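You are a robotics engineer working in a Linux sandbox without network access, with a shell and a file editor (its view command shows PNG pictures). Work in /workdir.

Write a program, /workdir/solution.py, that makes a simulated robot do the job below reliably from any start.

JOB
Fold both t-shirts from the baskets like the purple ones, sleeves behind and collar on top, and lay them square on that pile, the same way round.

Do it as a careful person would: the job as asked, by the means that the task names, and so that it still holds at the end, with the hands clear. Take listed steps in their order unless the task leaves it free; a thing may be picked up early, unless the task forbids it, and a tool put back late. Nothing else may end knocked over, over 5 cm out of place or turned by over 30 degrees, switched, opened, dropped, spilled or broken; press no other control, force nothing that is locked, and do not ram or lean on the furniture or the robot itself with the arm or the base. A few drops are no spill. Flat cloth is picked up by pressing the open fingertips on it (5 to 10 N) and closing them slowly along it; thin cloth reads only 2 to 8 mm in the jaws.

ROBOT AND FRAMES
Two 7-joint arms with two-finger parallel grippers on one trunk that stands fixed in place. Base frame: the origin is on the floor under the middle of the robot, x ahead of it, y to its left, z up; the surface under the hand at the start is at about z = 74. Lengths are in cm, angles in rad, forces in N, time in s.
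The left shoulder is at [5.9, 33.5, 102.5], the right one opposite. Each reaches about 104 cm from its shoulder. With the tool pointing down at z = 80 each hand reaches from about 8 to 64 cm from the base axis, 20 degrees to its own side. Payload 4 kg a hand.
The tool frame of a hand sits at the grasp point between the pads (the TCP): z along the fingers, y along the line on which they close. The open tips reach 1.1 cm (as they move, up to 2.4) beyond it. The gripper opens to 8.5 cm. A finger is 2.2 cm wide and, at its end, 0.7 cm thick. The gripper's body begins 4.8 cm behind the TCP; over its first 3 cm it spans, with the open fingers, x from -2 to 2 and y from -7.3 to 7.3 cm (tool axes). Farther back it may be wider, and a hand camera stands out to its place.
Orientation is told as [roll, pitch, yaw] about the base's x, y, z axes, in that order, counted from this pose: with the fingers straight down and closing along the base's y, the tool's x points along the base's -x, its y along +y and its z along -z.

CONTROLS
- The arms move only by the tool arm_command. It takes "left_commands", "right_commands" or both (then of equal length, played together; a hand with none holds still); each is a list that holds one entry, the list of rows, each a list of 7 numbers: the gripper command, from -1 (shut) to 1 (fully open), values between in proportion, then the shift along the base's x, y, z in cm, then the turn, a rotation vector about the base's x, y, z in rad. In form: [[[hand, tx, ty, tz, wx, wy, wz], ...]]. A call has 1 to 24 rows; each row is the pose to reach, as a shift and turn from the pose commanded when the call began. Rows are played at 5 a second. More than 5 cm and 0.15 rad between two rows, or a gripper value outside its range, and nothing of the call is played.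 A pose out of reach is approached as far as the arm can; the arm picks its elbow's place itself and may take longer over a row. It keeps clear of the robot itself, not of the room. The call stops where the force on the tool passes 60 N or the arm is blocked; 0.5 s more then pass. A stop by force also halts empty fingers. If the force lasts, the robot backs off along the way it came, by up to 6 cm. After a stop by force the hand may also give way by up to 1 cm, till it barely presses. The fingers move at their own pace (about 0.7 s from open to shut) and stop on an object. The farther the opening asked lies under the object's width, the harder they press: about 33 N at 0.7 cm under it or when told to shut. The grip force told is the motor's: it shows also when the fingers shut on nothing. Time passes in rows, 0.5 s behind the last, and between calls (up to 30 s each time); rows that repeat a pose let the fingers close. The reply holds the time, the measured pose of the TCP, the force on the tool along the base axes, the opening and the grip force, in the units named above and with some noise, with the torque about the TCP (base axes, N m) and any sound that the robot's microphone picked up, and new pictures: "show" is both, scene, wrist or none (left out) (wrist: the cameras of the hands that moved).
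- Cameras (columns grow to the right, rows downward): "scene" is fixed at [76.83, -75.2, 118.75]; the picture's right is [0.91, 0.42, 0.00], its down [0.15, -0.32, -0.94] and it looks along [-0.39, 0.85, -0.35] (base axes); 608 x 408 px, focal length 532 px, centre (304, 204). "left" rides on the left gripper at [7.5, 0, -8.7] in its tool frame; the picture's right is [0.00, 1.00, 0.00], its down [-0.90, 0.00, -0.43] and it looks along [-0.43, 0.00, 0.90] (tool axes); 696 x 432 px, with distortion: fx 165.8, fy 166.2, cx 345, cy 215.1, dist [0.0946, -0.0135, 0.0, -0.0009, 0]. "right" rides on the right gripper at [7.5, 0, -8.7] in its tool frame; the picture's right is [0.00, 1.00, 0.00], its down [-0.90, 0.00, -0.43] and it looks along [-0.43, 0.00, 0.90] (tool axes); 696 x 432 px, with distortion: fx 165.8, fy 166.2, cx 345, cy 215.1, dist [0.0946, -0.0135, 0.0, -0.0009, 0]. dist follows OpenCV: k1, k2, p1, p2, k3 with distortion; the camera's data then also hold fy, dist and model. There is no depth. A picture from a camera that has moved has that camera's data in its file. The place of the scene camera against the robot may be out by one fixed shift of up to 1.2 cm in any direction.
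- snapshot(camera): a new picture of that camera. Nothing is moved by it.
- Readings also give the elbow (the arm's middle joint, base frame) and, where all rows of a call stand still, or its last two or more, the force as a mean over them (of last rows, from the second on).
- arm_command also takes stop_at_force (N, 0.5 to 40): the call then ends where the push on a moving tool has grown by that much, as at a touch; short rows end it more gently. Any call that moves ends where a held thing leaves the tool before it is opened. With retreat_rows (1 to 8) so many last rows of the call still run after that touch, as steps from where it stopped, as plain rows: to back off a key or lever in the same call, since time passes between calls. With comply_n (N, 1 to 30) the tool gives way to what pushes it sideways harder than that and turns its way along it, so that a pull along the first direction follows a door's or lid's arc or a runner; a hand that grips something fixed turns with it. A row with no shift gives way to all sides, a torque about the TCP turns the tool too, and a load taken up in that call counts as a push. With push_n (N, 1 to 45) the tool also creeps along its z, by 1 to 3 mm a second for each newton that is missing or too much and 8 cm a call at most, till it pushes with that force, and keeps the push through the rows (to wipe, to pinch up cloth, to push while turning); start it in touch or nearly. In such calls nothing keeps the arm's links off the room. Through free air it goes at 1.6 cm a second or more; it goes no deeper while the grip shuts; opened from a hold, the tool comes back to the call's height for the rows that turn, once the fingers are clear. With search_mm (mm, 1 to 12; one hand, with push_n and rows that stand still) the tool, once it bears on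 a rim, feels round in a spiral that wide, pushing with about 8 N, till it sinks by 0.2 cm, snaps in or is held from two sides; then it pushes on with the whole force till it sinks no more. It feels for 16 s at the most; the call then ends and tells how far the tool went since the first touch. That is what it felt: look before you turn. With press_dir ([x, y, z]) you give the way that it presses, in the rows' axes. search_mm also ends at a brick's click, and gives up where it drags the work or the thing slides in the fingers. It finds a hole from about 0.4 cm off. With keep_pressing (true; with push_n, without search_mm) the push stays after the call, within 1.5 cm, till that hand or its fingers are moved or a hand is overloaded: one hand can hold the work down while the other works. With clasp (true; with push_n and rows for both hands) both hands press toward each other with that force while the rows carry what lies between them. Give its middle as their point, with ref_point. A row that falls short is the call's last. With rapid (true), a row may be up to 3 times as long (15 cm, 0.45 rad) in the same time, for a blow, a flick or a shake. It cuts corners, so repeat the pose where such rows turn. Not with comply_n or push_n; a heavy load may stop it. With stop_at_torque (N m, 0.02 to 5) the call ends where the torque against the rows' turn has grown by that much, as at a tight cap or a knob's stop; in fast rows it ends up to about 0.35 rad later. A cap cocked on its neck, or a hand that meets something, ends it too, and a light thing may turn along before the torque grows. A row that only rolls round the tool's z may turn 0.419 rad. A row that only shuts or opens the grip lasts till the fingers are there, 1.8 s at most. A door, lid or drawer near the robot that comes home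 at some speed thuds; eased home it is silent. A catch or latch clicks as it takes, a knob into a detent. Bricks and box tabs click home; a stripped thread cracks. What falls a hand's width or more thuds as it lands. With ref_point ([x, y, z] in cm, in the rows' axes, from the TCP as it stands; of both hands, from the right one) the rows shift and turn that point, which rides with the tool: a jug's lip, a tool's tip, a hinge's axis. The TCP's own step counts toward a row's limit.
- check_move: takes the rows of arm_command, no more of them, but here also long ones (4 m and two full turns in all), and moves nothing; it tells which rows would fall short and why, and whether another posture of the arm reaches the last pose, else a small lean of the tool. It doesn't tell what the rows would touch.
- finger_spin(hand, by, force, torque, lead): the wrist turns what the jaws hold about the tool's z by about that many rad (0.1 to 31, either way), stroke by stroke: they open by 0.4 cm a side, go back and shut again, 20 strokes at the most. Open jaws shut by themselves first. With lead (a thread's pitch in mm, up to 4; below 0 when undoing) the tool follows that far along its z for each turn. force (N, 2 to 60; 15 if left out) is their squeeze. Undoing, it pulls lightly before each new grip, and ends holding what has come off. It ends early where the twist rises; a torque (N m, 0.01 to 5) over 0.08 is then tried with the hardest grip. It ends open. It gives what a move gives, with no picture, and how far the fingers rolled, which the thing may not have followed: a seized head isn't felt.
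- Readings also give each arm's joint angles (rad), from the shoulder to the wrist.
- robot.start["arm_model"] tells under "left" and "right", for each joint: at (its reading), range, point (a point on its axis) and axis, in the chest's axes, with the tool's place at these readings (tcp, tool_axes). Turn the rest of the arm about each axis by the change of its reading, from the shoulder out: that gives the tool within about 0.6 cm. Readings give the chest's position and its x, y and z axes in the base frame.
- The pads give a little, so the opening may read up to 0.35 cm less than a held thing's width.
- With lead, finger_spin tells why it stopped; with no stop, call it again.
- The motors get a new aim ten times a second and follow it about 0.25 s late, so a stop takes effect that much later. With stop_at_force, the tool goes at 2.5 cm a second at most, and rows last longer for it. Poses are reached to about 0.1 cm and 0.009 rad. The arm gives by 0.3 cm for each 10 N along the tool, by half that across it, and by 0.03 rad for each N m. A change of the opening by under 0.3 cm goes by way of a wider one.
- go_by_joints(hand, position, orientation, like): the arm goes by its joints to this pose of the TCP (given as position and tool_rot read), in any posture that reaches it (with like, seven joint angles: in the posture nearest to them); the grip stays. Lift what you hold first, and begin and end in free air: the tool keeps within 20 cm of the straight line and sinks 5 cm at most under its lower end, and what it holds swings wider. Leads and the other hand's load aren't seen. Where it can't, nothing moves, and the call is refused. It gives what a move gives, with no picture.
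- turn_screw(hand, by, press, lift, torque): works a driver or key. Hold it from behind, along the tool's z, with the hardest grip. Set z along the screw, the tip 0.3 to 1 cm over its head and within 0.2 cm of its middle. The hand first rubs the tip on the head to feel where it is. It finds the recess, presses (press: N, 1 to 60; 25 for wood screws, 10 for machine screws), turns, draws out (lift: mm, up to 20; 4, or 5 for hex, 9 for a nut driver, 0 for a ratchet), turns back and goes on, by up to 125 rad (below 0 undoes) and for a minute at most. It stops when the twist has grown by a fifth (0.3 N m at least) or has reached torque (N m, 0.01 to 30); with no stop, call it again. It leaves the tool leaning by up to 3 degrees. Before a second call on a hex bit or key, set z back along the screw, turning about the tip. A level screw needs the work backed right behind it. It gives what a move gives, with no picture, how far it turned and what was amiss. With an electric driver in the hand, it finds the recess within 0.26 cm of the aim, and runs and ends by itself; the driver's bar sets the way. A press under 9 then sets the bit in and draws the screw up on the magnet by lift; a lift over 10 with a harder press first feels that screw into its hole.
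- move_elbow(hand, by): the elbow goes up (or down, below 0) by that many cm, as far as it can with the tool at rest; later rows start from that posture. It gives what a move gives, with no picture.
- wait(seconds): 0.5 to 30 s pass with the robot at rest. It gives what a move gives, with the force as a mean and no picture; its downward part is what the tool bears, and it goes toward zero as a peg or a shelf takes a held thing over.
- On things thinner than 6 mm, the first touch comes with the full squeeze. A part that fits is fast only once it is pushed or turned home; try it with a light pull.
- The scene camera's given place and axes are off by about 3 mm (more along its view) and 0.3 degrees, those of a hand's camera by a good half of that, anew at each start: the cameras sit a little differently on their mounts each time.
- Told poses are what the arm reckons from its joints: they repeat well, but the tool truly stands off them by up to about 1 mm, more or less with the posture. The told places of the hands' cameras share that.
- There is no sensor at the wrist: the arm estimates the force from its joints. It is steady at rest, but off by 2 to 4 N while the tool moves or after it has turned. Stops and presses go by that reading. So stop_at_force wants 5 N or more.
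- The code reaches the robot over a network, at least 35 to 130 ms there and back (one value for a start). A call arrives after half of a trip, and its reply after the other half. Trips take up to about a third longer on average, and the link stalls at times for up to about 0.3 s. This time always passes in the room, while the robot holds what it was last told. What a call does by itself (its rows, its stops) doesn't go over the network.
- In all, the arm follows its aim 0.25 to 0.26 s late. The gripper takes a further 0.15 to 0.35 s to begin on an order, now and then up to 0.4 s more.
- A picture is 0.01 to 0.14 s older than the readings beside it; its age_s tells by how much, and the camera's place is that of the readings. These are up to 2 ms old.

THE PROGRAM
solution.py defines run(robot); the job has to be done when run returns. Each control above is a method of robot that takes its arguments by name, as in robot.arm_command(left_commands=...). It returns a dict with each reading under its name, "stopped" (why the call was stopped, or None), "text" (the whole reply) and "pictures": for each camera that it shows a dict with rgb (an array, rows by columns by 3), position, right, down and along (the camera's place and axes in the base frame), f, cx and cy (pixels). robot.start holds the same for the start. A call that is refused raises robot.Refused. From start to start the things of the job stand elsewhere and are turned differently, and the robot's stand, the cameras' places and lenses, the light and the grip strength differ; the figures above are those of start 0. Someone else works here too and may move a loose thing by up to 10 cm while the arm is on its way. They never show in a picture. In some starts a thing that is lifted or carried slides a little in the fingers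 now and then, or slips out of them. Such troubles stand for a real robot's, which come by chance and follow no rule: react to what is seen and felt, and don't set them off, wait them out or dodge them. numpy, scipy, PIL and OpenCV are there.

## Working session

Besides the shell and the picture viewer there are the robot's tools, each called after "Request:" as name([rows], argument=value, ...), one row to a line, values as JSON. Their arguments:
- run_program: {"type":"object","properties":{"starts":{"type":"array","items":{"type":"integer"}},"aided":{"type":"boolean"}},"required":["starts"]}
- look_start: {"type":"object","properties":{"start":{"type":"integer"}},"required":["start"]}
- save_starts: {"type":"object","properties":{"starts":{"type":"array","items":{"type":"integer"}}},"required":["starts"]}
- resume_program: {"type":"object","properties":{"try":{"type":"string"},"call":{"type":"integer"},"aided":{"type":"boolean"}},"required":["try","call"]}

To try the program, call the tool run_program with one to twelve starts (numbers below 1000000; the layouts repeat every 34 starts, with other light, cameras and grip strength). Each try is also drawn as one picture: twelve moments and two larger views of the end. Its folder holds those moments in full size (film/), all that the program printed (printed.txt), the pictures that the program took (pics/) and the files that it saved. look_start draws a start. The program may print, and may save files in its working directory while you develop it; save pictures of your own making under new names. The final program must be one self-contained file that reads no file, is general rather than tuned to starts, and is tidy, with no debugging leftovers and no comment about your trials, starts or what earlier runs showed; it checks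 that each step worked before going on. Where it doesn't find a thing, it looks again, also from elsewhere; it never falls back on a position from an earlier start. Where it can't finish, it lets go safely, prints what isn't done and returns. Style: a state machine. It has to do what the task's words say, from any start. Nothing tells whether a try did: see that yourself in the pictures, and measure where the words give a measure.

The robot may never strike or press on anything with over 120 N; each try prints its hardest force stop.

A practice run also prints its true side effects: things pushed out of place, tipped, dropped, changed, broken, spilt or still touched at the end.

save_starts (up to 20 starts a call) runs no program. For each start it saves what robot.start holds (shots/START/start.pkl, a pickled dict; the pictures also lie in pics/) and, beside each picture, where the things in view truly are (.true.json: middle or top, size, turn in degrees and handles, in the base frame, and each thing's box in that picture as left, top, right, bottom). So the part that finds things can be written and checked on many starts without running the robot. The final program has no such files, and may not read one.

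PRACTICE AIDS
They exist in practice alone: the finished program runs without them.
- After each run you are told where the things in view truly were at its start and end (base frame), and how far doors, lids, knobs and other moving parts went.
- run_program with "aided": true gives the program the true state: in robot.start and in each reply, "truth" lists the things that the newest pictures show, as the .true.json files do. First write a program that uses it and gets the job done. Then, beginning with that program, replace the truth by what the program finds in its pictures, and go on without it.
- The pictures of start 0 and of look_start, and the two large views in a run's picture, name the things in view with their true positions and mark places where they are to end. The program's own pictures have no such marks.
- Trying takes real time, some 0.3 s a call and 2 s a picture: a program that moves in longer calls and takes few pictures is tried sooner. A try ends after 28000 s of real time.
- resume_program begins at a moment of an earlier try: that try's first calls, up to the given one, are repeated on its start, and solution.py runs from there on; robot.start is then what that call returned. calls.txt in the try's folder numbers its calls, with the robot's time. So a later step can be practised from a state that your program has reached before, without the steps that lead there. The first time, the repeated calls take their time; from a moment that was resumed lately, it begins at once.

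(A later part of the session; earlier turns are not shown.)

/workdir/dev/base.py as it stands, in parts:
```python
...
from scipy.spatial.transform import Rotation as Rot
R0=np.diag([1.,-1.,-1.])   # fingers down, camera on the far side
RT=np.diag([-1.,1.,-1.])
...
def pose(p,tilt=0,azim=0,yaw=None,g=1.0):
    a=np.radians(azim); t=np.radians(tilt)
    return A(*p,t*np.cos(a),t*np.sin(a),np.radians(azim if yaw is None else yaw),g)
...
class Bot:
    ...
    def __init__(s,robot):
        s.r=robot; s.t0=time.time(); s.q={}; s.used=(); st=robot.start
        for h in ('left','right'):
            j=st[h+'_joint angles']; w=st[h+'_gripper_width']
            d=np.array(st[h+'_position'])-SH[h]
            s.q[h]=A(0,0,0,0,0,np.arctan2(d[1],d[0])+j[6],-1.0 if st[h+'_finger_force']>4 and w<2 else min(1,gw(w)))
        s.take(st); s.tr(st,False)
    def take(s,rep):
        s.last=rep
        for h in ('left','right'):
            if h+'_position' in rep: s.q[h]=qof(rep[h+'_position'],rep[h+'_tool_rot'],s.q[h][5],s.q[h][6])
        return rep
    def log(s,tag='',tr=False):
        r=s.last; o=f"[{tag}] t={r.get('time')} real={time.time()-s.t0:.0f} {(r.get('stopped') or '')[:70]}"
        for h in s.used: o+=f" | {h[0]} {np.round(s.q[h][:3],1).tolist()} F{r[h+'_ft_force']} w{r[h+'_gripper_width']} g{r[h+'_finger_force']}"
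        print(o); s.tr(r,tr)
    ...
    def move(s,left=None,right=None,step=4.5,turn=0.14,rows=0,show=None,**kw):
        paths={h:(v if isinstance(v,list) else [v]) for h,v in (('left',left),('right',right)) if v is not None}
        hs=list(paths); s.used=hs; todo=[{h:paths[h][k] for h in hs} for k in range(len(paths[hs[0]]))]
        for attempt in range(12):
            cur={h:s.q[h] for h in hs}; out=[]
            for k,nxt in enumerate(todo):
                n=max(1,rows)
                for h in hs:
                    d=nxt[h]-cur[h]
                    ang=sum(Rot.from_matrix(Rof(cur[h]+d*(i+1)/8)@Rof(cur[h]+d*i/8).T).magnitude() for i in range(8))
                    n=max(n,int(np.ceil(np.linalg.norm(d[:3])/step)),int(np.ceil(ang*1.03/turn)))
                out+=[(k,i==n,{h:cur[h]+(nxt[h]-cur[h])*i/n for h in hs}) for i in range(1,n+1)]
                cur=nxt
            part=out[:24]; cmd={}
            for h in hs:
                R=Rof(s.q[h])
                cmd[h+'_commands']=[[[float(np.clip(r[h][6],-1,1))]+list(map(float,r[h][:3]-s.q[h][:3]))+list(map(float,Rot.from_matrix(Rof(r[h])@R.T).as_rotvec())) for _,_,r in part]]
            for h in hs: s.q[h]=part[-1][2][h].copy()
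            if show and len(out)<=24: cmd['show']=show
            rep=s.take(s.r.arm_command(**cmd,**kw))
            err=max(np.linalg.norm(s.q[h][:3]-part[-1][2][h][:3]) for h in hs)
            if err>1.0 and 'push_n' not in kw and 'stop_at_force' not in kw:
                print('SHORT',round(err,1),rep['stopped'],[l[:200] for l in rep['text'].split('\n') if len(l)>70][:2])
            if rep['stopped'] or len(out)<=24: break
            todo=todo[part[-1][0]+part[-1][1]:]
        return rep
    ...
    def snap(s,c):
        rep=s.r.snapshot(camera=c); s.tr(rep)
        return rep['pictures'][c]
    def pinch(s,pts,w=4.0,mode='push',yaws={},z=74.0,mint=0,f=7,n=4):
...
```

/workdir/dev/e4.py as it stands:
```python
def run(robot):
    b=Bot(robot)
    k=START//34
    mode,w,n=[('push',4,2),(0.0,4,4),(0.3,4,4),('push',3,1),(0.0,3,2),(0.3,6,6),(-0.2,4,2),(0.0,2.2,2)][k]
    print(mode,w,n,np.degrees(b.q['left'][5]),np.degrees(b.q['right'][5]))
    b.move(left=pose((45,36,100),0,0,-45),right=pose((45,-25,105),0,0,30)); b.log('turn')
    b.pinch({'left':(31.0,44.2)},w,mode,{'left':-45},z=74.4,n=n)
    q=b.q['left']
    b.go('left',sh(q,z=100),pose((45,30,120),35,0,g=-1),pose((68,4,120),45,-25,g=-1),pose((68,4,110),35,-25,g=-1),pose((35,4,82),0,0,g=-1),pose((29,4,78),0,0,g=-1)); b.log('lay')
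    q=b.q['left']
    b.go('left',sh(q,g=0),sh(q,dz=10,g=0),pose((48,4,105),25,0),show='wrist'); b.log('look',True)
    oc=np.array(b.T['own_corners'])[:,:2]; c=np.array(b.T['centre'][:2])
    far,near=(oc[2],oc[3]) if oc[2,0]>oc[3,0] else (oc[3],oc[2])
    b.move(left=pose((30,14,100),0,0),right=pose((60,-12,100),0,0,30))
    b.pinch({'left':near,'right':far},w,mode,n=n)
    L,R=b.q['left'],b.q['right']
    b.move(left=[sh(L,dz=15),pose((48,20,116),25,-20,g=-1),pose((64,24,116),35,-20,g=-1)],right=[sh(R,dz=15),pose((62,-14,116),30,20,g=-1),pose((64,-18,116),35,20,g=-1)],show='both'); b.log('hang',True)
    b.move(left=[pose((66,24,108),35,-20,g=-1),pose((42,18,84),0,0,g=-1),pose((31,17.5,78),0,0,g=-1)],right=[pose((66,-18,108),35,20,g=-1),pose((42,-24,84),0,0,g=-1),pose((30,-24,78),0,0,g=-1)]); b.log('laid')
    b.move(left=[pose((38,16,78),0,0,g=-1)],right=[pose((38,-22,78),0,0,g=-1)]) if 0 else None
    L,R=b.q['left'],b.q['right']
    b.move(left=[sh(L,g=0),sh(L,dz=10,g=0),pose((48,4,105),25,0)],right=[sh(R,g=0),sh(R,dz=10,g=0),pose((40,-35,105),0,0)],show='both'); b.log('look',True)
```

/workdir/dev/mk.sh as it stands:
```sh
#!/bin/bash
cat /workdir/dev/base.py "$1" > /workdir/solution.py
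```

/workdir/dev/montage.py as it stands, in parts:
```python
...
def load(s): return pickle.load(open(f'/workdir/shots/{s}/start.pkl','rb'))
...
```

```bash
cd /workdir; head -c 1500 runs/008_start4/printed.txt; echo; head -c 600 runs/008_start38/printed.txt; echo; python3 - <<'E'
import pickle
for s in range(36):
    d=pickle.load(open(f'shots/{s}/start.pkl','rb'))
    print(s,d['left_position'][:2],d['left_joint angles'],d['left_elbow'],'|',[round(x,1) for x in d['right_joint angles']],d['right_elbow'][1])
E
```

```text
push 4 2 180.0570665960131 180.1147061506616
SHORT 12.2 stopped in row 5 (left hand): the arm was blocked (upper arm on something outside); the commanded pose is now the measured one ['stopped in row 5 (left hand): the arm was blocked (upper arm on something outside); the commanded pose is now the measured one']
[turn] t=2.2 real=3 stopped in row 5 (left hand): the arm was blocked (upper arm on someth | l [51.0, 32.0, 101.8] F[0.1, 0.8, 3.0] w8.53 g0.1 | r [45.1, -10.0, 106.4] F[0.8, -0.9, 0.1] w8.53 g0.1
SHORT 25.7 stopped in row 2 (left hand): the arm was blocked (upper arm on something outside); the commanded pose is now the measured one ['stopped in row 2 (left hand): the arm was blocked (upper arm on something outside); the commanded pose is now the measured one']
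[above] t=3.9 real=5 stopped in row 2 (left hand): the arm was blocked (upper arm on someth | l [50.5, 31.0, 101.6] F[-2.1, 3.8, -0.3] w8.23 g0.0
[press] t=5.5 real=6  | l [50.5, 31.0, 101.2] F[-0.9, 2.9, 2.0] w4.33 g0.0
[pinch] t=7.3 real=9  | l [50.5, 31.0, 100.9] F[-1.0, 2.1, 1.5] w0.0 g14.8
[lay] t=19.7 real=28  | l [29.0, 4.1, 78.0] F[1.5, -0.3, 2.3] w0.0 g14.9
[look] t=22.9 real=32  | l [47.8, 3.8, 104.8] F[-7.6, 1.3, -5.1] w8.48 g0.1
    oc [[37.3, 37.2, 74.5], [40.2, 31.1, 74.5], [42.0, 27.3, 74.9], [33.1, 44.2, 74.5]] neck [38.0, 24.8, 74.5] open 0.24 top 81.7
[above] t=30.2 real=51  | l [33.1, 44.3, 77.7] F[2.5, 0.6, 1.6] w3.99 g0.1 | r [41.8, 27.1, 77.6] F[0.9, -0.8, -0.2] w3.99 g0.1
[press] t=31.2 r
0.0 4 4 -180.00000000000003 180.11459155902614
SHORT 8.0 None ['left hand out of reach, approached as far as the arm can: row 11 (row 11: joint 6, 7 at its end (1 is at the shoulder); short by 0.4 cm and 0.157 rad)']
[turn] t=2.7 real=4  | l [44.5, 33.8, 102.9] F[0.3, 0.7, -1.1] w8.5 g0.0 | r [45.1, -17.2, 106.7] F[1.9, -1.7, -0.3] w8.5 g0.1
SHORT 29.3 None ['left hand out of reach, approached as far as the arm can: row 1 (row 1: joint 6, 7 at its end (1 is at the shoulder); short by 1.6 cm and 0.087 rad)']
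[above] t=4.0 real=5  | l [44.0, 34.2, 102.3] F[-0.4, 0.1, -0.9] w8.0 g0.1
SHORT 26.8 N
0 [46.74, 58.16] [-0.168, 0.435, 0.644, 1.239, -0.257, 1.545, -2.372] [23.7, 36.7, 140.52] | [0.8, 0.3, -0.0, 1.5, 0.0, 1.3, 2.3] -23.71
1 [46.26, 36.49] [0.745, 0.358, 1.185, 1.541, -0.332, 1.466, -2.69] [17.91, 23.31, 141.7] | [0.1, 0.6, -0.6, 1.2, 0.3, 1.4, 2.5] -30.1
2 [47.15, 27.11] [-0.59, 0.456, -1.164, 1.389, 0.415, 1.56, 2.602] [20.41, 43.81, 140.51] | [0.1, 0.4, -0.6, 1.4, 0.2, 1.4, 2.4] -31.98
3 [46.45, 28.16] [-0.639, 0.44, -1.173, 1.433, 0.405, 1.534, 2.628] [19.41, 44.1, 140.78] | [0.4, 0.4, -0.3, 1.3, 0.1, 1.4, 2.5] -26.8
4 [51.69, 32.58] [-0.632, 0.607, -1.093, 1.473, 0.539, 1.384, 2.656] [24.5, 47.58, 137.31] | [0.4, 0.4, -0.3, 1.3, 0.1, 1.4, 2.5] -28.0
5 [53.39, 46.11] [0.344, 0.628, 1.114, 1.375, -0.559, 1.473, -2.4] [30.0, 25.41, 136.21] | [0.1, 0.6, -0.6, 1.3, 0.3, 1.4, 2.5] -32.31
6 [45.2, 54.94] [-0.033, 0.372, 0.738, 1.326, -0.25, 1.538, -2.396] [21.6, 34.21, 141.49] | [0.9, 0.5, 0.0, 1.4, -0.0, 1.3, 2.3] -17.99
7 [38.12, 51.35] [-0.031, 0.208, 0.597, 1.805, -0.126, 1.164, -2.473] [14.99, 33.9, 143.61] | [0.8, 0.7, 0.0, 1.0, -0.0, 1.5, 2.3] -14.8
8 [35.89, 46.96] [-0.115, 0.035, 0.34, 1.646, -0.012, 1.463, -2.684] [7.62, 33.79, 144.5] | [0.9, 0.5, 0.0, 1.2, -0.0, 1.5, 2.2] -17.91
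9 [47.03, 27.26] [-0.147, 0.276, -0.38, 1.482, 0.103, 1.401, 2.902] [17.01, 35.19, 142.99] | [0.1, 0.6, -0.6, 1.3, 0.3, 1.4, 2.5] -32.11
10 [46.23, 46.82] [0.408, 0.407, 1.107, 1.504, -0.365, 1.454, -2.435] [22.1, 27.02, 140.89] | [0.8, 0.4, -0.0, 1.4, 0.0, 1.3, 2.3] -23.0
11 [47.43, 42.47] [0.192, 0.297, 0.581, 1.475, -0.162, 1.421, -2.749] [18.49, 31.21, 142.61] | [0.7, 0.3, -0.1, 1.4, 0.0, 1.4, 2.4] -24.72
12 [39.83, 50.26] [-0.126, 0.159, 0.422, 1.494, -0.065, 1.504, -2.594] [12.69, 34.5, 144.0] | [0.9, 0.5, 0.0, 1.4, -0.0, 1.2, 2.3] -18.29
13 [41.81, 46.71] [0.52, 0.272, 1.176, 1.557, -0.251, 1.48, -2.477] [16.81, 27.9, 142.8] | [0.9, 0.5, -0.0, 1.3, 0.0, 1.3, 2.2] -18.71
14 [51.8, 39.18] [0.579, 0.597, 1.222, 1.492, -0.562, 1.442, -2.484] [26.69, 20.6, 136.9] | [0.2, 0.6, -0.5, 1.2, 0.3, 1.4, 2.5] -29.41
15 [45.65, 60.98] [-0.332, 0.435, 0.489, 1.168, -0.199, 1.585, -2.363] [22.8, 39.4, 140.5] | [0.9, 0.4, -0.0, 1.2, 0.0, 1.5, 2.3] -20.01
16 [51.39, 54.93] [-0.101, 0.536, 0.593, 1.363, -0.297, 1.332, -2.443] [27.61, 35.81, 138.5] | [0.9, 0.4, -0.0, 1.4, 0.0, 1.3, 2.3] -19.62
17 [51.43, 55.21] [-0.016, 0.565, 0.77, 1.333, -0.389, 1.396, -2.368] [28.9, 34.11, 137.8] | [0.9, 0.4, 0.0, 1.2, -0.0, 1.5, 2.3] -18.91
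18 [48.77, 40.62] [0.291, 0.365, 0.665, 1.58, -0.23, 1.276, -2.733] [20.9, 29.21, 141.68] | [0.8, 0.3, -0.0, 1.4, 0.0, 1.4, 2.4] -23.98
19 [43.14, 45.53] [0.503, 0.3, 1.119, 1.604, -0.276, 1.407, -2.501] [17.8, 27.5, 142.49] | [0.9, 0.4, 0.0, 1.2, -0.0, 1.5, 2.3] -19.69
20 [44.84, 43.82] [0.066, 0.218, 0.443, 1.426, -0.093, 1.518, -2.768] [15.39, 33.0, 143.48] | [0.7, 0.3, -0.0, 1.4, 0.0, 1.5, 2.4] -25.6
21 [41.84, 34.65] [-1.016, 0.628, -1.745, 1.517, 0.627, 1.716, 2.482] [17.72, 54.3, 136.92] | [0.4, 0.4, -0.3, 1.2, 0.1, 1.5, 2.5] -27.61
22 [45.14, 30.22] [-0.368, 0.234, -0.569, 1.443, 0.126, 1.501, 2.944] [14.49, 37.01, 143.52] | [0.2, 0.4, -0.5, 1.3, 0.2, 1.5, 2.5] -31.01
23 [43.17, 38.18] [0.773, 0.253, 1.18, 1.616, -0.236, 1.429, -2.714] [14.6, 25.91, 143.1] | [0.4, 0.4, -0.3, 1.4, 0.1, 1.4, 2.5] -27.6
24 [43.73, 48.57] [0.398, 0.34, 1.133, 1.466, -0.307, 1.529, -2.416] [19.8, 28.2, 141.99] | [0.8, 0.3, 0.0, 1.4, -0.0, 1.5, 2.4] -24.8
25 [41.77, 40.14] [0.902, 0.37, 1.534, 1.651, -0.372, 1.48, -2.477] [16.71, 21.31, 141.49] | [0.7, 0.3, -0.1, 1.5, 0.0, 1.4, 2.4] -25.8
26 [39.05, 53.3] [-0.113, 0.183, 0.552, 1.475, -0.096, 1.51, -2.478] [13.9, 34.49, 143.8] | [0.9, 0.5, 0.1, 1.4, -0.0, 1.2, 2.3] -16.61
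27 [46.37, 28.28] [-0.489, 0.33, -0.853, 1.438, 0.246, 1.485, 2.784] [17.18, 39.91, 142.39] | [0.0, 0.6, -0.7, 1.3, 0.4, 1.4, 2.5] -33.61
28 [50.24, 37.56] [0.175, 0.346, 0.4, 1.485, -0.136, 1.339, -2.908] [20.32, 31.11, 142.0] | [0.1, 0.3, -0.6, 1.3, 0.2, 1.5, 2.5] -32.21
29 [44.31, 42.46] [0.155, 0.202, 0.506, 1.489, -0.096, 1.477, -2.789] [14.7, 32.3, 143.62] | [0.8, 0.3, 0.0, 1.3, 0.0, 1.5, 2.4] -23.6
30 [35.36, 52.36] [-0.208, 0.094, 0.424, 1.651, -0.04, 1.405, -2.503] [9.99, 34.5, 144.29] | [0.8, 0.4, -0.0, 1.4, 0.0, 1.3, 2.3] -20.68
31 [50.75, 46.6] [0.232, 0.475, 0.84, 1.45, -0.354, 1.374, -2.522] [25.29, 29.19, 139.7] | [0.4, 0.4, -0.3, 1.4, 0.1, 1.4, 2.5] -27.79
32 [39.16, 49.03] [0.063, 0.134, 0.607, 1.536, -0.077, 1.496, -2.597] [11.99, 33.3, 144.12] | [0.9, 0.5, 0.0, 1.3, 0.0, 1.4, 2.3] -18.89
33 [44.79, 30.79] [0.895, 0.267, 1.122, 1.494, -0.241, 1.529, -2.92] [14.0, 24.49, 142.91] | [0.7, 0.4, -0.0, 1.5, 0.0, 1.3, 2.3] -23.49
34 [47.95, 57.98] [-0.159, 0.49, 0.62, 1.389, -0.284, 1.351, -2.358] [25.8, 36.79, 139.41] | [0.9, 0.4, 0.1, 1.3, -0.0, 1.4, 2.3] -20.3
35 [47.85, 40.49] [0.428, 0.326, 0.883, 1.388, -0.253, 1.543, -2.707] [19.0, 27.9, 142.18] | [0.8, 0.3, 0.0, 1.3, -0.0, 1.5, 2.4] -25.01
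```

View /workdir/runs/008_start4/film.png

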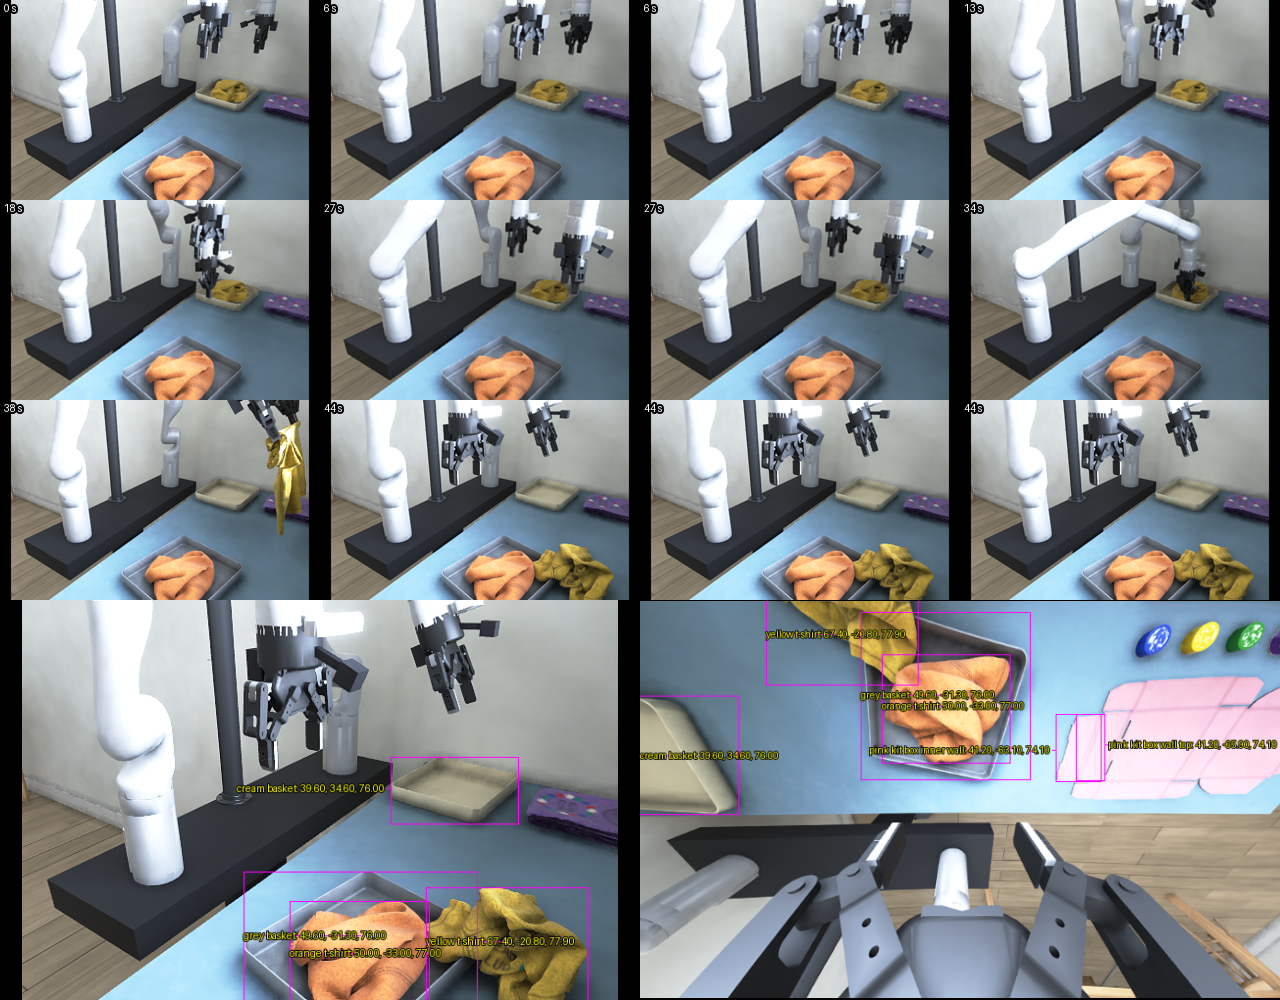

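```bash
cd /workdir; python3 - <<'E'
s=open('dev/base.py').read()
s=s.replace("np.arctan2(d[1],d[0])+j[6]","np.arctan2(d[1],d[0])-j[6]")
s=s.replace("R0=np.diag([1.,-1.,-1.])","def print(*a):\n    with open('log.txt','a') as f: f.write(' '.join(map(str,a))+'\\n')\nR0=np.diag([1.,-1.,-1.])")
s=s.replace("""g{r[h+'_finger_force']}\"""","""g{r[h+'_finger_force']} ey{r[h+'_elbow'][1]:.0f}\"""")
s=s.replace("if len(l)>70][:2])","if 'short by' in l][:2]); raise RuntimeError('short')")
open('dev/base.py','w').write(s)
s=open('dev/e4.py').read()
s=s.replace("[('push',4,2),(0.0,4,4),(0.3,4,4),('push',3,1),(0.0,3,2),(0.3,6,6),(-0.2,4,2),(0.0,2.2,2)]","[('push',4,2),(0.3,4,4),('push',3,1),(0.4,3,2),('push',5,3),('push',2.2,1)]")
s=s.replace("(31.0,44.2)","(31.5,43.7)").replace("z=74.4","z=74.6")
s=s.replace("pose((45,-25,105),0,0,30)","pose((45,-35,105),0,0,0)")
s=s.replace("pose((64,24,116),35,-20,g=-1)","pose((64,22,116),35,-20,g=-1)").replace("pose((66,24,108)","pose((66,22,108)")
s=s.replace("pose((42,18,84)","pose((42,18,84)").replace("pose((42,-24,84)","pose((42,-22,84)").replace("pose((30,-24,78)","pose((30,-23,78)")
open('dev/e4.py','w').write(s)
E
dev/mk.sh dev/e4.py
```

```text
(no output)
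```

Request:
run_program(starts=[4,38,72,106,140,174], aided=true)

```text
start 4: the program crashed; ended at 3 s after 1 calls; force stops 0; side effects: none; picture: runs/009_start4/film.png
truly, at the start (base frame, cm): yellow t-shirt middle [39.0, 36.3, 77.0], its own corners (two of the hem, then the upper outer ends) [[37.3, 37.2, 74.5], [40.2, 31.1, 74.5], [42.0, 27.3, 74.9], [33.1, 44.2, 74.5]], the middle of its top edge [38.0, 24.8, 74.5], 24% lying open; orange t-shirt middle [50.0, -33.0, 77.0], its own corners (two of the hem, then the upper outer ends) [[51.6, -34.2, 74.5], [49.4, -27.7, 74.5], [48.1, -23.7, 74.9], [55.0, -41.5, 74.5]], the middle of its top edge [52.3, -21.8, 74.5], 23% lying open; cream basket middle [39.6, 34.6, 76.0], turned -95.0 degrees; folded purple t-shirt middle [69.5, 34.6, 77.1], turned -89.0 degrees; folded purple t-shirt middle [70.5, 35.0, 75.0], turned -91.0 degrees; grey basket middle [49.6, -31.3, 76.0], turned -102.0 degrees
truly, at the end (base frame, cm): yellow t-shirt middle [39.0, 36.3, 77.0], its own corners (two of the hem, then the upper outer ends) [[37.3, 37.2, 74.5], [40.2, 31.1, 74.5], [42.0, 27.3, 74.9], [33.1, 44.2, 74.5]], the middle of its top edge [38.0, 24.8, 74.5], 24% lying open; orange t-shirt middle [50.0, -33.0, 77.0], its own corners (two of the hem, then the upper outer ends) [[51.6, -34.2, 74.5], [49.4, -27.7, 74.5], [48.1, -23.7, 74.9], [55.0, -41.5, 74.5]], the middle of its top edge [52.3, -21.8, 74.5], 23% lying open; cream basket middle [39.6, 34.6, 76.0], turned -95.0 degrees; folded purple t-shirt middle [69.5, 34.6, 77.1], turned -89.0 degrees; folded purple t-shirt middle [70.5, 35.0, 75.0], turned -91.0 degrees; grey basket middle [49.6, -31.3, 76.0], turned -102.0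 degrees
Traceback (most recent call last):
  File "solution.py", line 103, in run
    b.move(left=pose((45,36,100),0,0,-45),right=pose((45,-35,105),0,0,0)); b.log('turn')
    ~~~~~~^^^^^^^^^^^^^^^^^^^^^^^^^^^^^^^^^^^^^^^^^^^^^^^^^^^^^^^^^^^^^^^
  File "solution.py", line 80, in move
    print('SHORT',round(err,1),rep['stopped'],[l[:200] for l in rep['text'].split('\n') if 'short by' in l][:2]); raise RuntimeError('short')
                                                                                                                  ^^^^^^^^^^^^^^^^^^^^^^^^^^^
RuntimeError: short

start 38: the program crashed; ended at 3 s after 1 calls; force stops 0; side effects: none; picture: runs/009_start38/film.png
truly, at the start (base frame, cm): yellow t-shirt middle [39.0, 36.3, 77.0], its own corners (two of the hem, then the upper outer ends) [[37.3, 37.2, 74.5], [40.2, 31.1, 74.5], [42.0, 27.3, 74.9], [33.1, 44.2, 74.5]], the middle of its top edge [38.0, 24.8, 74.5], 24% lying open; orange t-shirt middle [50.0, -33.0, 77.0], its own corners (two of the hem, then the upper outer ends) [[51.6, -34.2, 74.5], [49.4, -27.7, 74.5], [48.1, -23.7, 74.9], [55.0, -41.5, 74.5]], the middle of its top edge [52.3, -21.8, 74.5], 23% lying open; cream basket middle [39.6, 34.6, 76.0], turned -95.0 degrees; folded purple t-shirt middle [69.5, 34.6, 77.1], turned -89.0 degrees; folded purple t-shirt middle [70.5, 35.0, 75.0], turned -91.0 degrees; grey basket middle [49.6, -31.3, 76.0], turned -102.0 degrees
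truly, at the end (base frame, cm): yellow t-shirt middle [39.0, 36.3, 77.0], its own corners (two of the hem, then the upper outer ends) [[37.3, 37.2, 74.5], [40.2, 31.1, 74.5], [42.0, 27.3, 74.9], [33.1, 44.2, 74.5]], the middle of its top edge [38.0, 24.8, 74.5], 24% lying open; orange t-shirt middle [50.0, -33.0, 77.0], its own corners (two of the hem, then the upper outer ends) [[51.6, -34.2, 74.5], [49.4, -27.7, 74.5], [48.1, -23.7, 74.9], [55.0, -41.5, 74.5]], the middle of its top edge [52.3, -21.8, 74.5], 23% lying open; cream basket middle [39.6, 34.6, 76.0], turned -95.0 degrees; grey basket middle [49.6, -31.3, 76.0], turned -102.0 degrees; folded purple t-shirt middle [69.5, 34.6, 77.1], turned -89.0 degrees; folded purple t-shirt middle [70.5, 35.0, 75.0], turned -91.0 degrees
Traceback (most recent call last):
  File "solution.py", line 103, in run
    b.move(left=pose((45,36,100),0,0,-45),right=pose((45,-35,105),0,0,0)); b.log('turn')
    ~~~~~~^^^^^^^^^^^^^^^^^^^^^^^^^^^^^^^^^^^^^^^^^^^^^^^^^^^^^^^^^^^^^^^
  File "solution.py", line 80, in move
    print('SHORT',round(err,1),rep['stopped'],[l[:200] for l in rep['text'].split('\n') if 'short by' in l][:2]); raise RuntimeError('short')
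                                                                                                                  ^^^^^^^^^^^^^^^^^^^^^^^^^^^
RuntimeError: short

start 72: the program crashed; ended at 4 s after 1 calls; force stops 0; side effects: none; picture: runs/009_start72/film.png
truly, at the start (base frame, cm): yellow t-shirt middle [39.0, 36.3, 77.0], its own corners (two of the hem, then the upper outer ends) [[37.3, 37.2, 74.5], [40.2, 31.1, 74.5], [42.0, 27.3, 74.9], [33.1, 44.2, 74.5]], the middle of its top edge [38.0, 24.8, 74.5], 24% lying open; orange t-shirt middle [50.0, -33.0, 77.0], its own corners (two of the hem, then the upper outer ends) [[51.6, -34.2, 74.5], [49.4, -27.7, 74.5], [48.1, -23.7, 74.9], [55.0, -41.5, 74.5]], the middle of its top edge [52.3, -21.8, 74.5], 23% lying open; cream basket middle [39.6, 34.6, 76.0], turned -95.0 degrees; folded purple t-shirt middle [69.5, 34.6, 77.1], turned -89.0 degrees; folded purple t-shirt middle [70.5, 35.0, 75.0], turned -91.0 degrees; grey basket middle [49.6, -31.3, 76.0], turned -102.0 degrees
truly, at the end (base frame, cm): yellow t-shirt middle [39.0, 36.3, 77.0], its own corners (two of the hem, then the upper outer ends) [[37.3, 37.2, 74.5], [40.2, 31.1, 74.5], [42.0, 27.3, 74.9], [33.1, 44.2, 74.5]], the middle of its top edge [38.0, 24.8, 74.5], 24% lying open; orange t-shirt middle [50.0, -33.0, 77.0], its own corners (two of the hem, then the upper outer ends) [[51.6, -34.2, 74.5], [49.4, -27.7, 74.5], [48.1, -23.7, 74.9], [55.0, -41.5, 74.5]], the middle of its top edge [52.3, -21.8, 74.5], 23% lying open; cream basket middle [39.6, 34.6, 76.0], turned -95.0 degrees; grey basket middle [49.6, -31.3, 76.0], turned -102.0 degrees; folded purple t-shirt middle [69.5, 34.6, 77.1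], turned -89.0 degrees; folded purple t-shirt middle [70.5, 35.0, 75.0], turned -91.0 degrees
Traceback (most recent call last):
  File "solution.py", line 103, in run
    b.move(left=pose((45,36,100),0,0,-45),right=pose((45,-35,105),0,0,0)); b.log('turn')
    ~~~~~~^^^^^^^^^^^^^^^^^^^^^^^^^^^^^^^^^^^^^^^^^^^^^^^^^^^^^^^^^^^^^^^
  File "solution.py", line 80, in move
    print('SHORT',round(err,1),rep['stopped'],[l[:200] for l in rep['text'].split('\n') if 'short by' in l][:2]); raise RuntimeError('short')
                                                                                                                  ^^^^^^^^^^^^^^^^^^^^^^^^^^^
RuntimeError: short

start 106: the program crashed; ended at 4 s after 1 calls; force stops 0; side effects: none; picture: runs/009_start106/film.png
truly, at the start (base frame, cm): yellow t-shirt middle [39.0, 36.3, 77.0], its own corners (two of the hem, then the upper outer ends) [[37.3, 37.2, 74.5], [40.2, 31.1, 74.5], [42.0, 27.3, 74.9], [33.1, 44.2, 74.5]], the middle of its top edge [38.0, 24.8, 74.5], 24% lying open; orange t-shirt middle [50.0, -33.0, 77.0], its own corners (two of the hem, then the upper outer ends) [[51.6, -34.2, 74.5], [49.4, -27.7, 74.5], [48.1, -23.7, 74.9], [55.0, -41.5, 74.5]], the middle of its top edge [52.3, -21.8, 74.5], 23% lying open; cream basket middle [39.6, 34.6, 76.0], turned -95.0 degrees; grey basket middle [49.6, -31.3, 76.0], turned -102.0 degrees; folded purple t-shirt middle [69.5, 34.6, 77.1], turned -89.0 degrees; folded purple t-shirt middle [70.5, 35.0, 75.0], turned -91.0 degrees
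truly, at the end (base frame, cm): yellow t-shirt middle [39.0, 36.3, 77.0], its own corners (two of the hem, then the upper outer ends) [[37.3, 37.2, 74.5], [40.2, 31.1, 74.5], [42.0, 27.3, 74.9], [33.1, 44.2, 74.5]], the middle of its top edge [38.0, 24.8, 74.5], 24% lying open; orange t-shirt middle [50.0, -33.0, 77.0], its own corners (two of the hem, then the upper outer ends) [[51.6, -34.2, 74.5], [49.4, -27.7, 74.5], [48.1, -23.7, 74.9], [55.0, -41.5, 74.5]], the middle of its top edge [52.3, -21.8, 74.5], 23% lying open; cream basket middle [39.6, 34.6, 76.0], turned -95.0 degrees; grey basket middle [49.6, -31.3, 76.0], turned -102.0 degrees; folded purple t-shirt middle [69.5, 34.6, 77.1], turned -89.0 degrees; folded purple t-shirt middle [70.5, 35.0, 75.0], turned -91.0 degrees
Traceback (most recent call last):
  File "solution.py", line 103, in run
    b.move(left=pose((45,36,100),0,0,-45),right=pose((45,-35,105),0,0,0)); b.log('turn')
    ~~~~~~^^^^^^^^^^^^^^^^^^^^^^^^^^^^^^^^^^^^^^^^^^^^^^^^^^^^^^^^^^^^^^^
  File "solution.py", line 80, in move
    print('SHORT',round(err,1),rep['stopped'],[l[:200] for l in rep['text'].split('\n') if 'short by' in l][:2]); raise RuntimeError('short')
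                                                                                                                  ^^^^^^^^^^^^^^^^^^^^^^^^^^^
RuntimeError: short

start 140: the program crashed; ended at 4 s after 1 calls; force stops 0; side effects: none; picture: runs/009_start140/film.png
truly, at the start (base frame, cm): yellow t-shirt middle [39.0, 36.3, 77.0], its own corners (two of the hem, then the upper outer ends) [[37.3, 37.2, 74.5], [40.2, 31.1, 74.5], [42.0, 27.3, 74.9], [33.1, 44.2, 74.5]], the middle of its top edge [38.0, 24.8, 74.5], 24% lying open; orange t-shirt middle [50.0, -33.0, 77.0], its own corners (two of the hem, then the upper outer ends) [[51.6, -34.2, 74.5], [49.4, -27.7, 74.5], [48.1, -23.7, 74.9], [55.0, -41.5, 74.5]], the middle of its top edge [52.3, -21.8, 74.5], 23% lying open; cream basket middle [39.6, 34.6, 76.0], turned -95.0 degrees; folded purple t-shirt middle [69.5, 34.6, 77.1], turned -89.0 degrees; folded purple t-shirt middle [70.5, 35.0, 75.0], turned -91.0 degrees; grey basket middle [49.6, -31.3, 76.0], turned -102.0 degrees
truly, at the end (base frame, cm): yellow t-shirt middle [39.0, 36.3, 77.0], its own corners (two of the hem, then the upper outer ends) [[37.3, 37.2, 74.5], [40.2, 31.1, 74.5], [42.0, 27.3, 74.9], [33.1, 44.2, 74.5]], the middle of its top edge [38.0, 24.8, 74.5], 24% lying open; orange t-shirt middle [50.0, -33.0, 77.0], its own corners (two of the hem, then the upper outer ends) [[51.6, -34.2, 74.5], [49.4, -27.7, 74.5], [48.1, -23.7, 74.9], [55.0, -41.5, 74.5]], the middle of its top edge [52.3, -21.8, 74.5], 23% lying open; cream basket middle [39.6, 34.6, 76.0], turned -95.0 degrees; grey basket middle [49.6, -31.3, 76.0], turned -102.0 degrees; folded purple t-shirt middle [69.5, 34.6,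 77.1], turned -89.0 degrees; folded purple t-shirt middle [70.5, 35.0, 75.0], turned -91.0 degrees
Traceback (most recent call last):
  File "solution.py", line 103, in run
    b.move(left=pose((45,36,100),0,0,-45),right=pose((45,-35,105),0,0,0)); b.log('turn')
    ~~~~~~^^^^^^^^^^^^^^^^^^^^^^^^^^^^^^^^^^^^^^^^^^^^^^^^^^^^^^^^^^^^^^^
  File "solution.py", line 80, in move
    print('SHORT',round(err,1),rep['stopped'],[l[:200] for l in rep['text'].split('\n') if 'short by' in l][:2]); raise RuntimeError('short')
                                                                                                                  ^^^^^^^^^^^^^^^^^^^^^^^^^^^
RuntimeError: short

start 174: the program crashed; ended at 3 s after 1 calls; force stops 0; side effects: none; picture: runs/009_start174/film.png
truly, at the start (base frame, cm): yellow t-shirt middle [39.0, 36.3, 77.0], its own corners (two of the hem, then the upper outer ends) [[37.3, 37.2, 74.5], [40.2, 31.1, 74.5], [42.0, 27.3, 74.9], [33.1, 44.2, 74.5]], the middle of its top edge [38.0, 24.8, 74.5], 24% lying open; orange t-shirt middle [50.0, -33.0, 77.0], its own corners (two of the hem, then the upper outer ends) [[51.6, -34.2, 74.5], [49.4, -27.7, 74.5], [48.1, -23.7, 74.9], [55.0, -41.5, 74.5]], the middle of its top edge [52.3, -21.8, 74.5], 23% lying open; cream basket middle [39.6, 34.6, 76.0], turned -95.0 degrees; folded purple t-shirt middle [69.5, 34.6, 77.1], turned -89.0 degrees; grey basket middle [49.6, -31.3, 76.0], turned -102.0 degrees; folded purple t-shirt middle [70.5, 35.0, 75.0], turned -91.0 degrees
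truly, at the end (base frame, cm): yellow t-shirt middle [39.0, 36.3, 77.0], its own corners (two of the hem, then the upper outer ends) [[37.3, 37.2, 74.5], [40.2, 31.1, 74.5], [42.0, 27.3, 74.9], [33.1, 44.2, 74.5]], the middle of its top edge [38.0, 24.8, 74.5], 24% lying open; orange t-shirt middle [50.0, -33.0, 77.0], its own corners (two of the hem, then the upper outer ends) [[51.6, -34.2, 74.5], [49.4, -27.7, 74.5], [48.1, -23.7, 74.9], [55.0, -41.5, 74.5]], the middle of its top edge [52.3, -21.8, 74.5], 23% lying open; cream basket middle [39.6, 34.6, 76.0], turned -95.0 degrees; grey basket middle [49.6, -31.3, 76.0], turned -102.0 degrees; folded purple t-shirt middle [69.5, 34.6, 77.1], turned -89.0 degrees; folded purple t-shirt middle [70.5, 35.0, 75.0], turned -91.0 degrees
Traceback (most recent call last):
  File "solution.py", line 103, in run
    b.move(left=pose((45,36,100),0,0,-45),right=pose((45,-35,105),0,0,0)); b.log('turn')
    ~~~~~~^^^^^^^^^^^^^^^^^^^^^^^^^^^^^^^^^^^^^^^^^^^^^^^^^^^^^^^^^^^^^^^
  File "solution.py", line 80, in move
    print('SHORT',round(err,1),rep['stopped'],[l[:200] for l in rep['text'].split('\n') if 'short by' in l][:2]); raise RuntimeError('short')
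                                                                                                                  ^^^^^^^^^^^^^^^^^^^^^^^^^^^
RuntimeError: short
```

```bash
cd /workdir; for d in runs/009*; do echo $d; cut -c1-175 $d/log.txt | grep -v -e '^\[above' -e '^\[turn' ; done
```

```text
runs/009_start106
0.4 3 2 180.0 -179.88540844097383
SHORT 11.3 None ['right hand out of reach, approached as far as the arm can: row 14 (row 14: joint 6, 7 at its end (1 is at the shoulder); short by 1.3 cm and 0.14 rad)']
runs/009_start140
push 5 3 180.0 -179.99999999999994
SHORT 11.7 None ['right hand out of reach, approached as far as the arm can: row 14 (row 14: joint 6, 7 at its end (1 is at the shoulder); short by 1.2 cm and 0.122 rad)']
runs/009_start174
push 2.2 1 -179.88540844097383 -180.0
SHORT 16.0 None ['right hand out of reach, approached as far as the arm can: row 11 (row 11: joint 6, 7 at its end (1 is at the shoulder); short by 0.7 cm and 0.07 rad)']
runs/009_start38
0.3 4 4 180.0 -179.88540844097383
SHORT 11.4 None ['right hand out of reach, approached as far as the arm can: row 13 (row 13: joint 6, 7 at its end (1 is at the shoulder); short by 0.9 cm and 0.105 rad)']
runs/009_start4
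push 4 2 -179.94293340398696 -179.8852938493384
SHORT 15.3 None ['right hand out of reach, approached as far as the arm can: row 11 (row 11: joint 6, 7 at its end (1 is at the shoulder); short by 1.0 cm and 0.122 rad)']
runs/009_start72
push 3 1 -179.9997708165 -179.99999999999997
SHORT 17.0 None ['right hand out of reach, approached as far as the arm can: row 12 (row 12: joint 6, 7 at its end (1 is at the shoulder); short by 0.5 cm and 0.035 rad)']
```

```bash
cd /workdir; cat > dev/mock.py <<'E'
"""Kinematics-only stand-in for the robot: dry-runs motion code."""
import numpy as np, pickle, json, sys, os, runpy
from scipy.spatial.transform import Rotation as Rot
RT=np.diag([-1.,1.,-1.])
def rv(v):
    a=np.linalg.norm(v)
    if a<1e-12: return np.eye(3)
    k=v/a; K=np.array([[0,-k[2],k[1]],[k[2],0,-k[0]],[-k[1],k[0],0]])
    return np.eye(3)+np.sin(a)*K+(1-np.cos(a))*K@K
class Arm:
    def __init__(s,m,chest):
        s.at=np.array(m['at']); s.pt=np.array(m['point'])+chest; s.ax=np.array(m['axis']); s.ax/=np.linalg.norm(s.ax,axis=1)[:,None]
        s.rng=np.array(m['range']); s.tcp=np.array(m['tcp'])+chest; s.R=Rot.from_matrix(np.array(m['tool_axes']).T).as_matrix(); s.j=s.at.copy()
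    def fk(s,j):
        R=np.eye(3); t=np.zeros(3); P=[]; Z=[]
        for i in range(7):
            P.append(R@s.pt[i]+t); Z.append(R@s.ax[i]); Q=rv(s.ax[i]*(j[i]-s.at[i]))
            t=t+R@(s.pt[i]-Q@s.pt[i]); R=R@Q
        return R@s.tcp+t,R@s.R,np.array(P),np.array(Z)
    def ik(s,p,R,j=None,its=30,pull=0.03):
        j=s.j.copy() if j is None else j.copy()
        for it in range(its):
            c,M,P,Z=s.fk(j); e=np.r_[p-c,30*Rot.from_matrix(R@M.T).as_rotvec()]
            if it>1 and np.linalg.norm(e)<0.02: break
            J=np.vstack([np.cross(Z,c-P).T,30*Z.T]); Ji=J.T@np.linalg.inv(J@J.T+0.5*np.eye(6))
            d=Ji@e
            if it<2: d+=(np.eye(7)-Ji@J)@(-pull*np.array([0,0,1,0,1,0,0])*j)
            d*=min(1,0.3/max(np.abs(d).max(),1e-9)); j=np.clip(j+d,s.rng[:,0],s.rng[:,1])
        c,M,P,Z=s.fk(j)
        return j,np.linalg.norm(p-c),Rot.from_matrix(R@M.T).magnitude()
class Refused(Exception): pass
def segd(a,b,c,d):
    t=np.linspace(0,1,9)[:,None]; X=a+(b-a)*t; Y=c+(d-c)*t
    return np.linalg.norm(X[:,None]-Y[None],axis=2).min()
class Mock:
    Refused=Refused
    def __init__(s,n):
        s.start=pickle.load(open(f'/workdir/shots/{n%34}/start.pkl','rb')); th={}
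        for c in ('scene','right','left'):
            for t in json.load(open(f'/workdir/shots/{n%34}/pics/000_{c}.true.json'))['things']: th[t['name']]=t
        s.th=th; s.start['truth']=list(th.values())
        s.arm={h:Arm(s.start['arm_model'][h],np.array(s.start['chest position'])) for h in ('left','right')}
        s.g={'left':1,'right':1}; s.t=0; s.warn=set(); s.wall=th['yellow t-shirt']['centre'][1]+15; s.n=0
    def reply(s,stopped=None,text=''):
        r={'time':round(s.t,1),'stopped':stopped,'text':text,'pictures':s.start['pictures'],'truth':s.start['truth']}
        for h,a in s.arm.items():
            p,R,P,Z=a.fk(a.j)
            r.update({h+'_position':p.round(2).tolist(),h+'_tool_rot':Rot.from_matrix(R@RT.T).as_euler('xyz').round(3).tolist(),h+'_ft_force':[0,0,0],
              h+'_gripper_width':round(max(0.4,4.25*(1+s.g[h])),2),h+'_finger_force':20 if s.g[h]<-0.9 else 0,h+'_elbow':P[3].round(1).tolist(),h+'_joint angles':a.j.round(3).tolist()})
        return r
    def segs(s,h):
        p,R,P,Z=s.arm[h].fk(s.arm[h].j)
        return [(P[1],P[3],5),(P[3],P[5],4.7),(P[5],p-12*R[:,2],4.7),(p-12*R[:,2],p-2*R[:,2],3.5),(p+R@[7.5,0,-8.7],p+R@[5,0,-12],2.2)]
    def check(s):
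        L,Rr=s.segs('left'),s.segs('right')
        d=min(segd(a,b,c,e)-r-q for a,b,r in L for c,e,q in Rr)
        if d<2: s.warn.add(f'call {s.n}: arms close')
        if max(max(a[1],b[1])+r for a,b,r in L)>s.wall+3: s.warn.add(f'call {s.n}: wall')
        for S in (L,Rr):
            if min(min(a[2],b[2])-r for a,b,r in S[:3]+S[4:])<75: s.warn.add(f'call {s.n}: table')
    def arm_command(s,left_commands=None,right_commands=None,**kw):
        s.n+=1; C={h:np.array(c[0]) for h,c in (('left',left_commands),('right',right_commands)) if c}; B={}
        k=3 if kw.get('rapid') else 1
        for h,c in C.items():
            if not 1<=len(c)<=24: raise Refused('rows')
            prev=np.zeros(7)
            for r in c:
                if np.linalg.norm(r[1:4]-prev[1:4])>5*k or Rot.from_matrix(rv(r[4:])@rv(prev[4:]).T).magnitude()>0.15*k or abs(r[0])>1: raise Refused('step')
                prev=r
            B[h]=s.arm[h].fk(s.arm[h].j)[:2]
        for i in range(len(c)):
            s.t+=0.2
            for h,c in C.items():
                a=s.arm[h]; a.j,e,w=a.ik(B[h][0]+c[i,1:4],rv(c[i,4:])@B[h][1]); s.g[h]=c[i,0]
                if e>0.5 or w>0.03:
                    s.warn.add(f'call {s.n}: {h} short by {e:.1f} {w:.2f} j={a.j.round(2)}'); return s.reply(text='short by')
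            s.check()
        s.t+=0.55
        return s.reply()
    def snapshot(s,camera): return s.reply()
    def wait(s,seconds): s.t+=seconds; return s.reply()
if __name__=='__main__':
    for n in map(int,sys.argv[1:]):
        d=f'/tmp/mock_start{n}'; os.makedirs(d,exist_ok=True); os.chdir(d)
        if os.path.exists('log.txt'): os.remove('log.txt')
        m=Mock(n)
        try: runpy.run_path('/workdir/solution.py')['run'](m)
        except Exception as e:
            import traceback; print(''.join(traceback.format_exc().splitlines(True)[-7:]))
        print(n,'t',round(m.t),'calls',m.n,sorted(m.warn))
E
python3 - <<'E'
s=open('dev/base.py').read()
s=s.replace("np.arctan2(d[1],d[0])-j[6]","np.arctan2(d[1],d[0])+(j[6] if h=='right' else -j[6])")
open('dev/base.py','w').write(s)
E
dev/mk.sh dev/e4.py; python3 dev/mock.py 4 1; cut -c1-150 /tmp/mock_start4/log.txt
```

```text
4 t 38 calls 14 []
1 t 39 calls 15 []
push 4 2 -179.94293340398696 180.1147061506616
[turn] t=5.4 real=0  | l [45.0, 36.0, 100.0] F[0, 0, 0] w8.5 g0 ey35 | r [45.0, -35.0, 105.0] F[0, 0, 0] w8.5 g0 ey-32
[above] t=7.3 real=0  | l [31.5, 43.7, 78.2] F[0, 0, 0] w4.0 g0 ey41
[press] t=8.3 real=0  | l [31.5, 43.7, 78.2] F[0, 0, 0] w4.0 g0 ey41
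[pinch] t=9.2 real=0  | l [31.5, 43.7, 78.2] F[0, 0, 0] w0.4 g20 ey41
[lay] t=17.5 real=0  | l [29.0, 4.0, 78.0] F[0, 0, 0] w0.4 g20 ey16
[look] t=20.0 real=0  | l [48.0, 4.0, 105.0] F[0, 0, 0] w8.5 g0 ey26
    oc [[37.3, 37.2, 74.5], [40.2, 31.1, 74.5], [42.0, 27.3, 74.9], [33.1, 44.2, 74.5]] neck [38.0, 24.8, 74.5] open 0.24 top 81.7
[above] t=25.1 real=0  | l [33.1, 44.2, 77.6] F[0, 0, 0] w4.0 g0 ey39 | r [41.9, 27.1, 77.6] F[0, 0, 0] w4.0 g0 ey-1
[press] t=26.1 real=0  | l [33.1, 44.2, 77.6] F[0, 0, 0] w4.0 g0 ey39 | r [41.9, 27.1, 77.6] F[0, 0, 0] w4.0 g0 ey-1
[pinch] t=27.0 real=0  | l [33.1, 44.2, 77.6] F[0, 0, 0] w0.4 g20 ey39 | r [41.9, 27.1, 77.6] F[0, 0, 0] w0.4 g20 ey-1
[hang] t=31.6 real=0  | l [64.0, 22.0, 116.0] F[0, 0, 0] w0.4 g20 ey32 | r [64.0, -18.0, 116.0] F[0, 0, 0] w0.4 g20 ey-30
    oc [[37.3, 37.2, 74.5], [40.2, 31.1, 74.5], [42.0, 27.3, 74.9], [33.1, 44.2, 74.5]] neck [38.0, 24.8, 74.5] open 0.24 top 81.7
[laid] t=34.7 real=0  | l [31.0, 17.5, 78.0] F[0, 0, 0] w0.4 g20 ey22 | r [30.0, -23.0, 78.0] F[0, 0, 0] w0.4 g20 ey-25
[look] t=37.5 real=0  | l [48.0, 4.0, 105.0] F[0, 0, 0] w8.5 g0 ey25 | r [40.0, -35.0, 105.0] F[0, 0, 0] w8.5 g0 ey-33
    oc [[37.3, 37.2, 74.5], [40.2, 31.1, 74.5], [42.0, 27.3, 74.9], [33.1, 44.2, 74.5]] neck [38.0, 24.8, 74.5] open 0.24 top 81.7
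```

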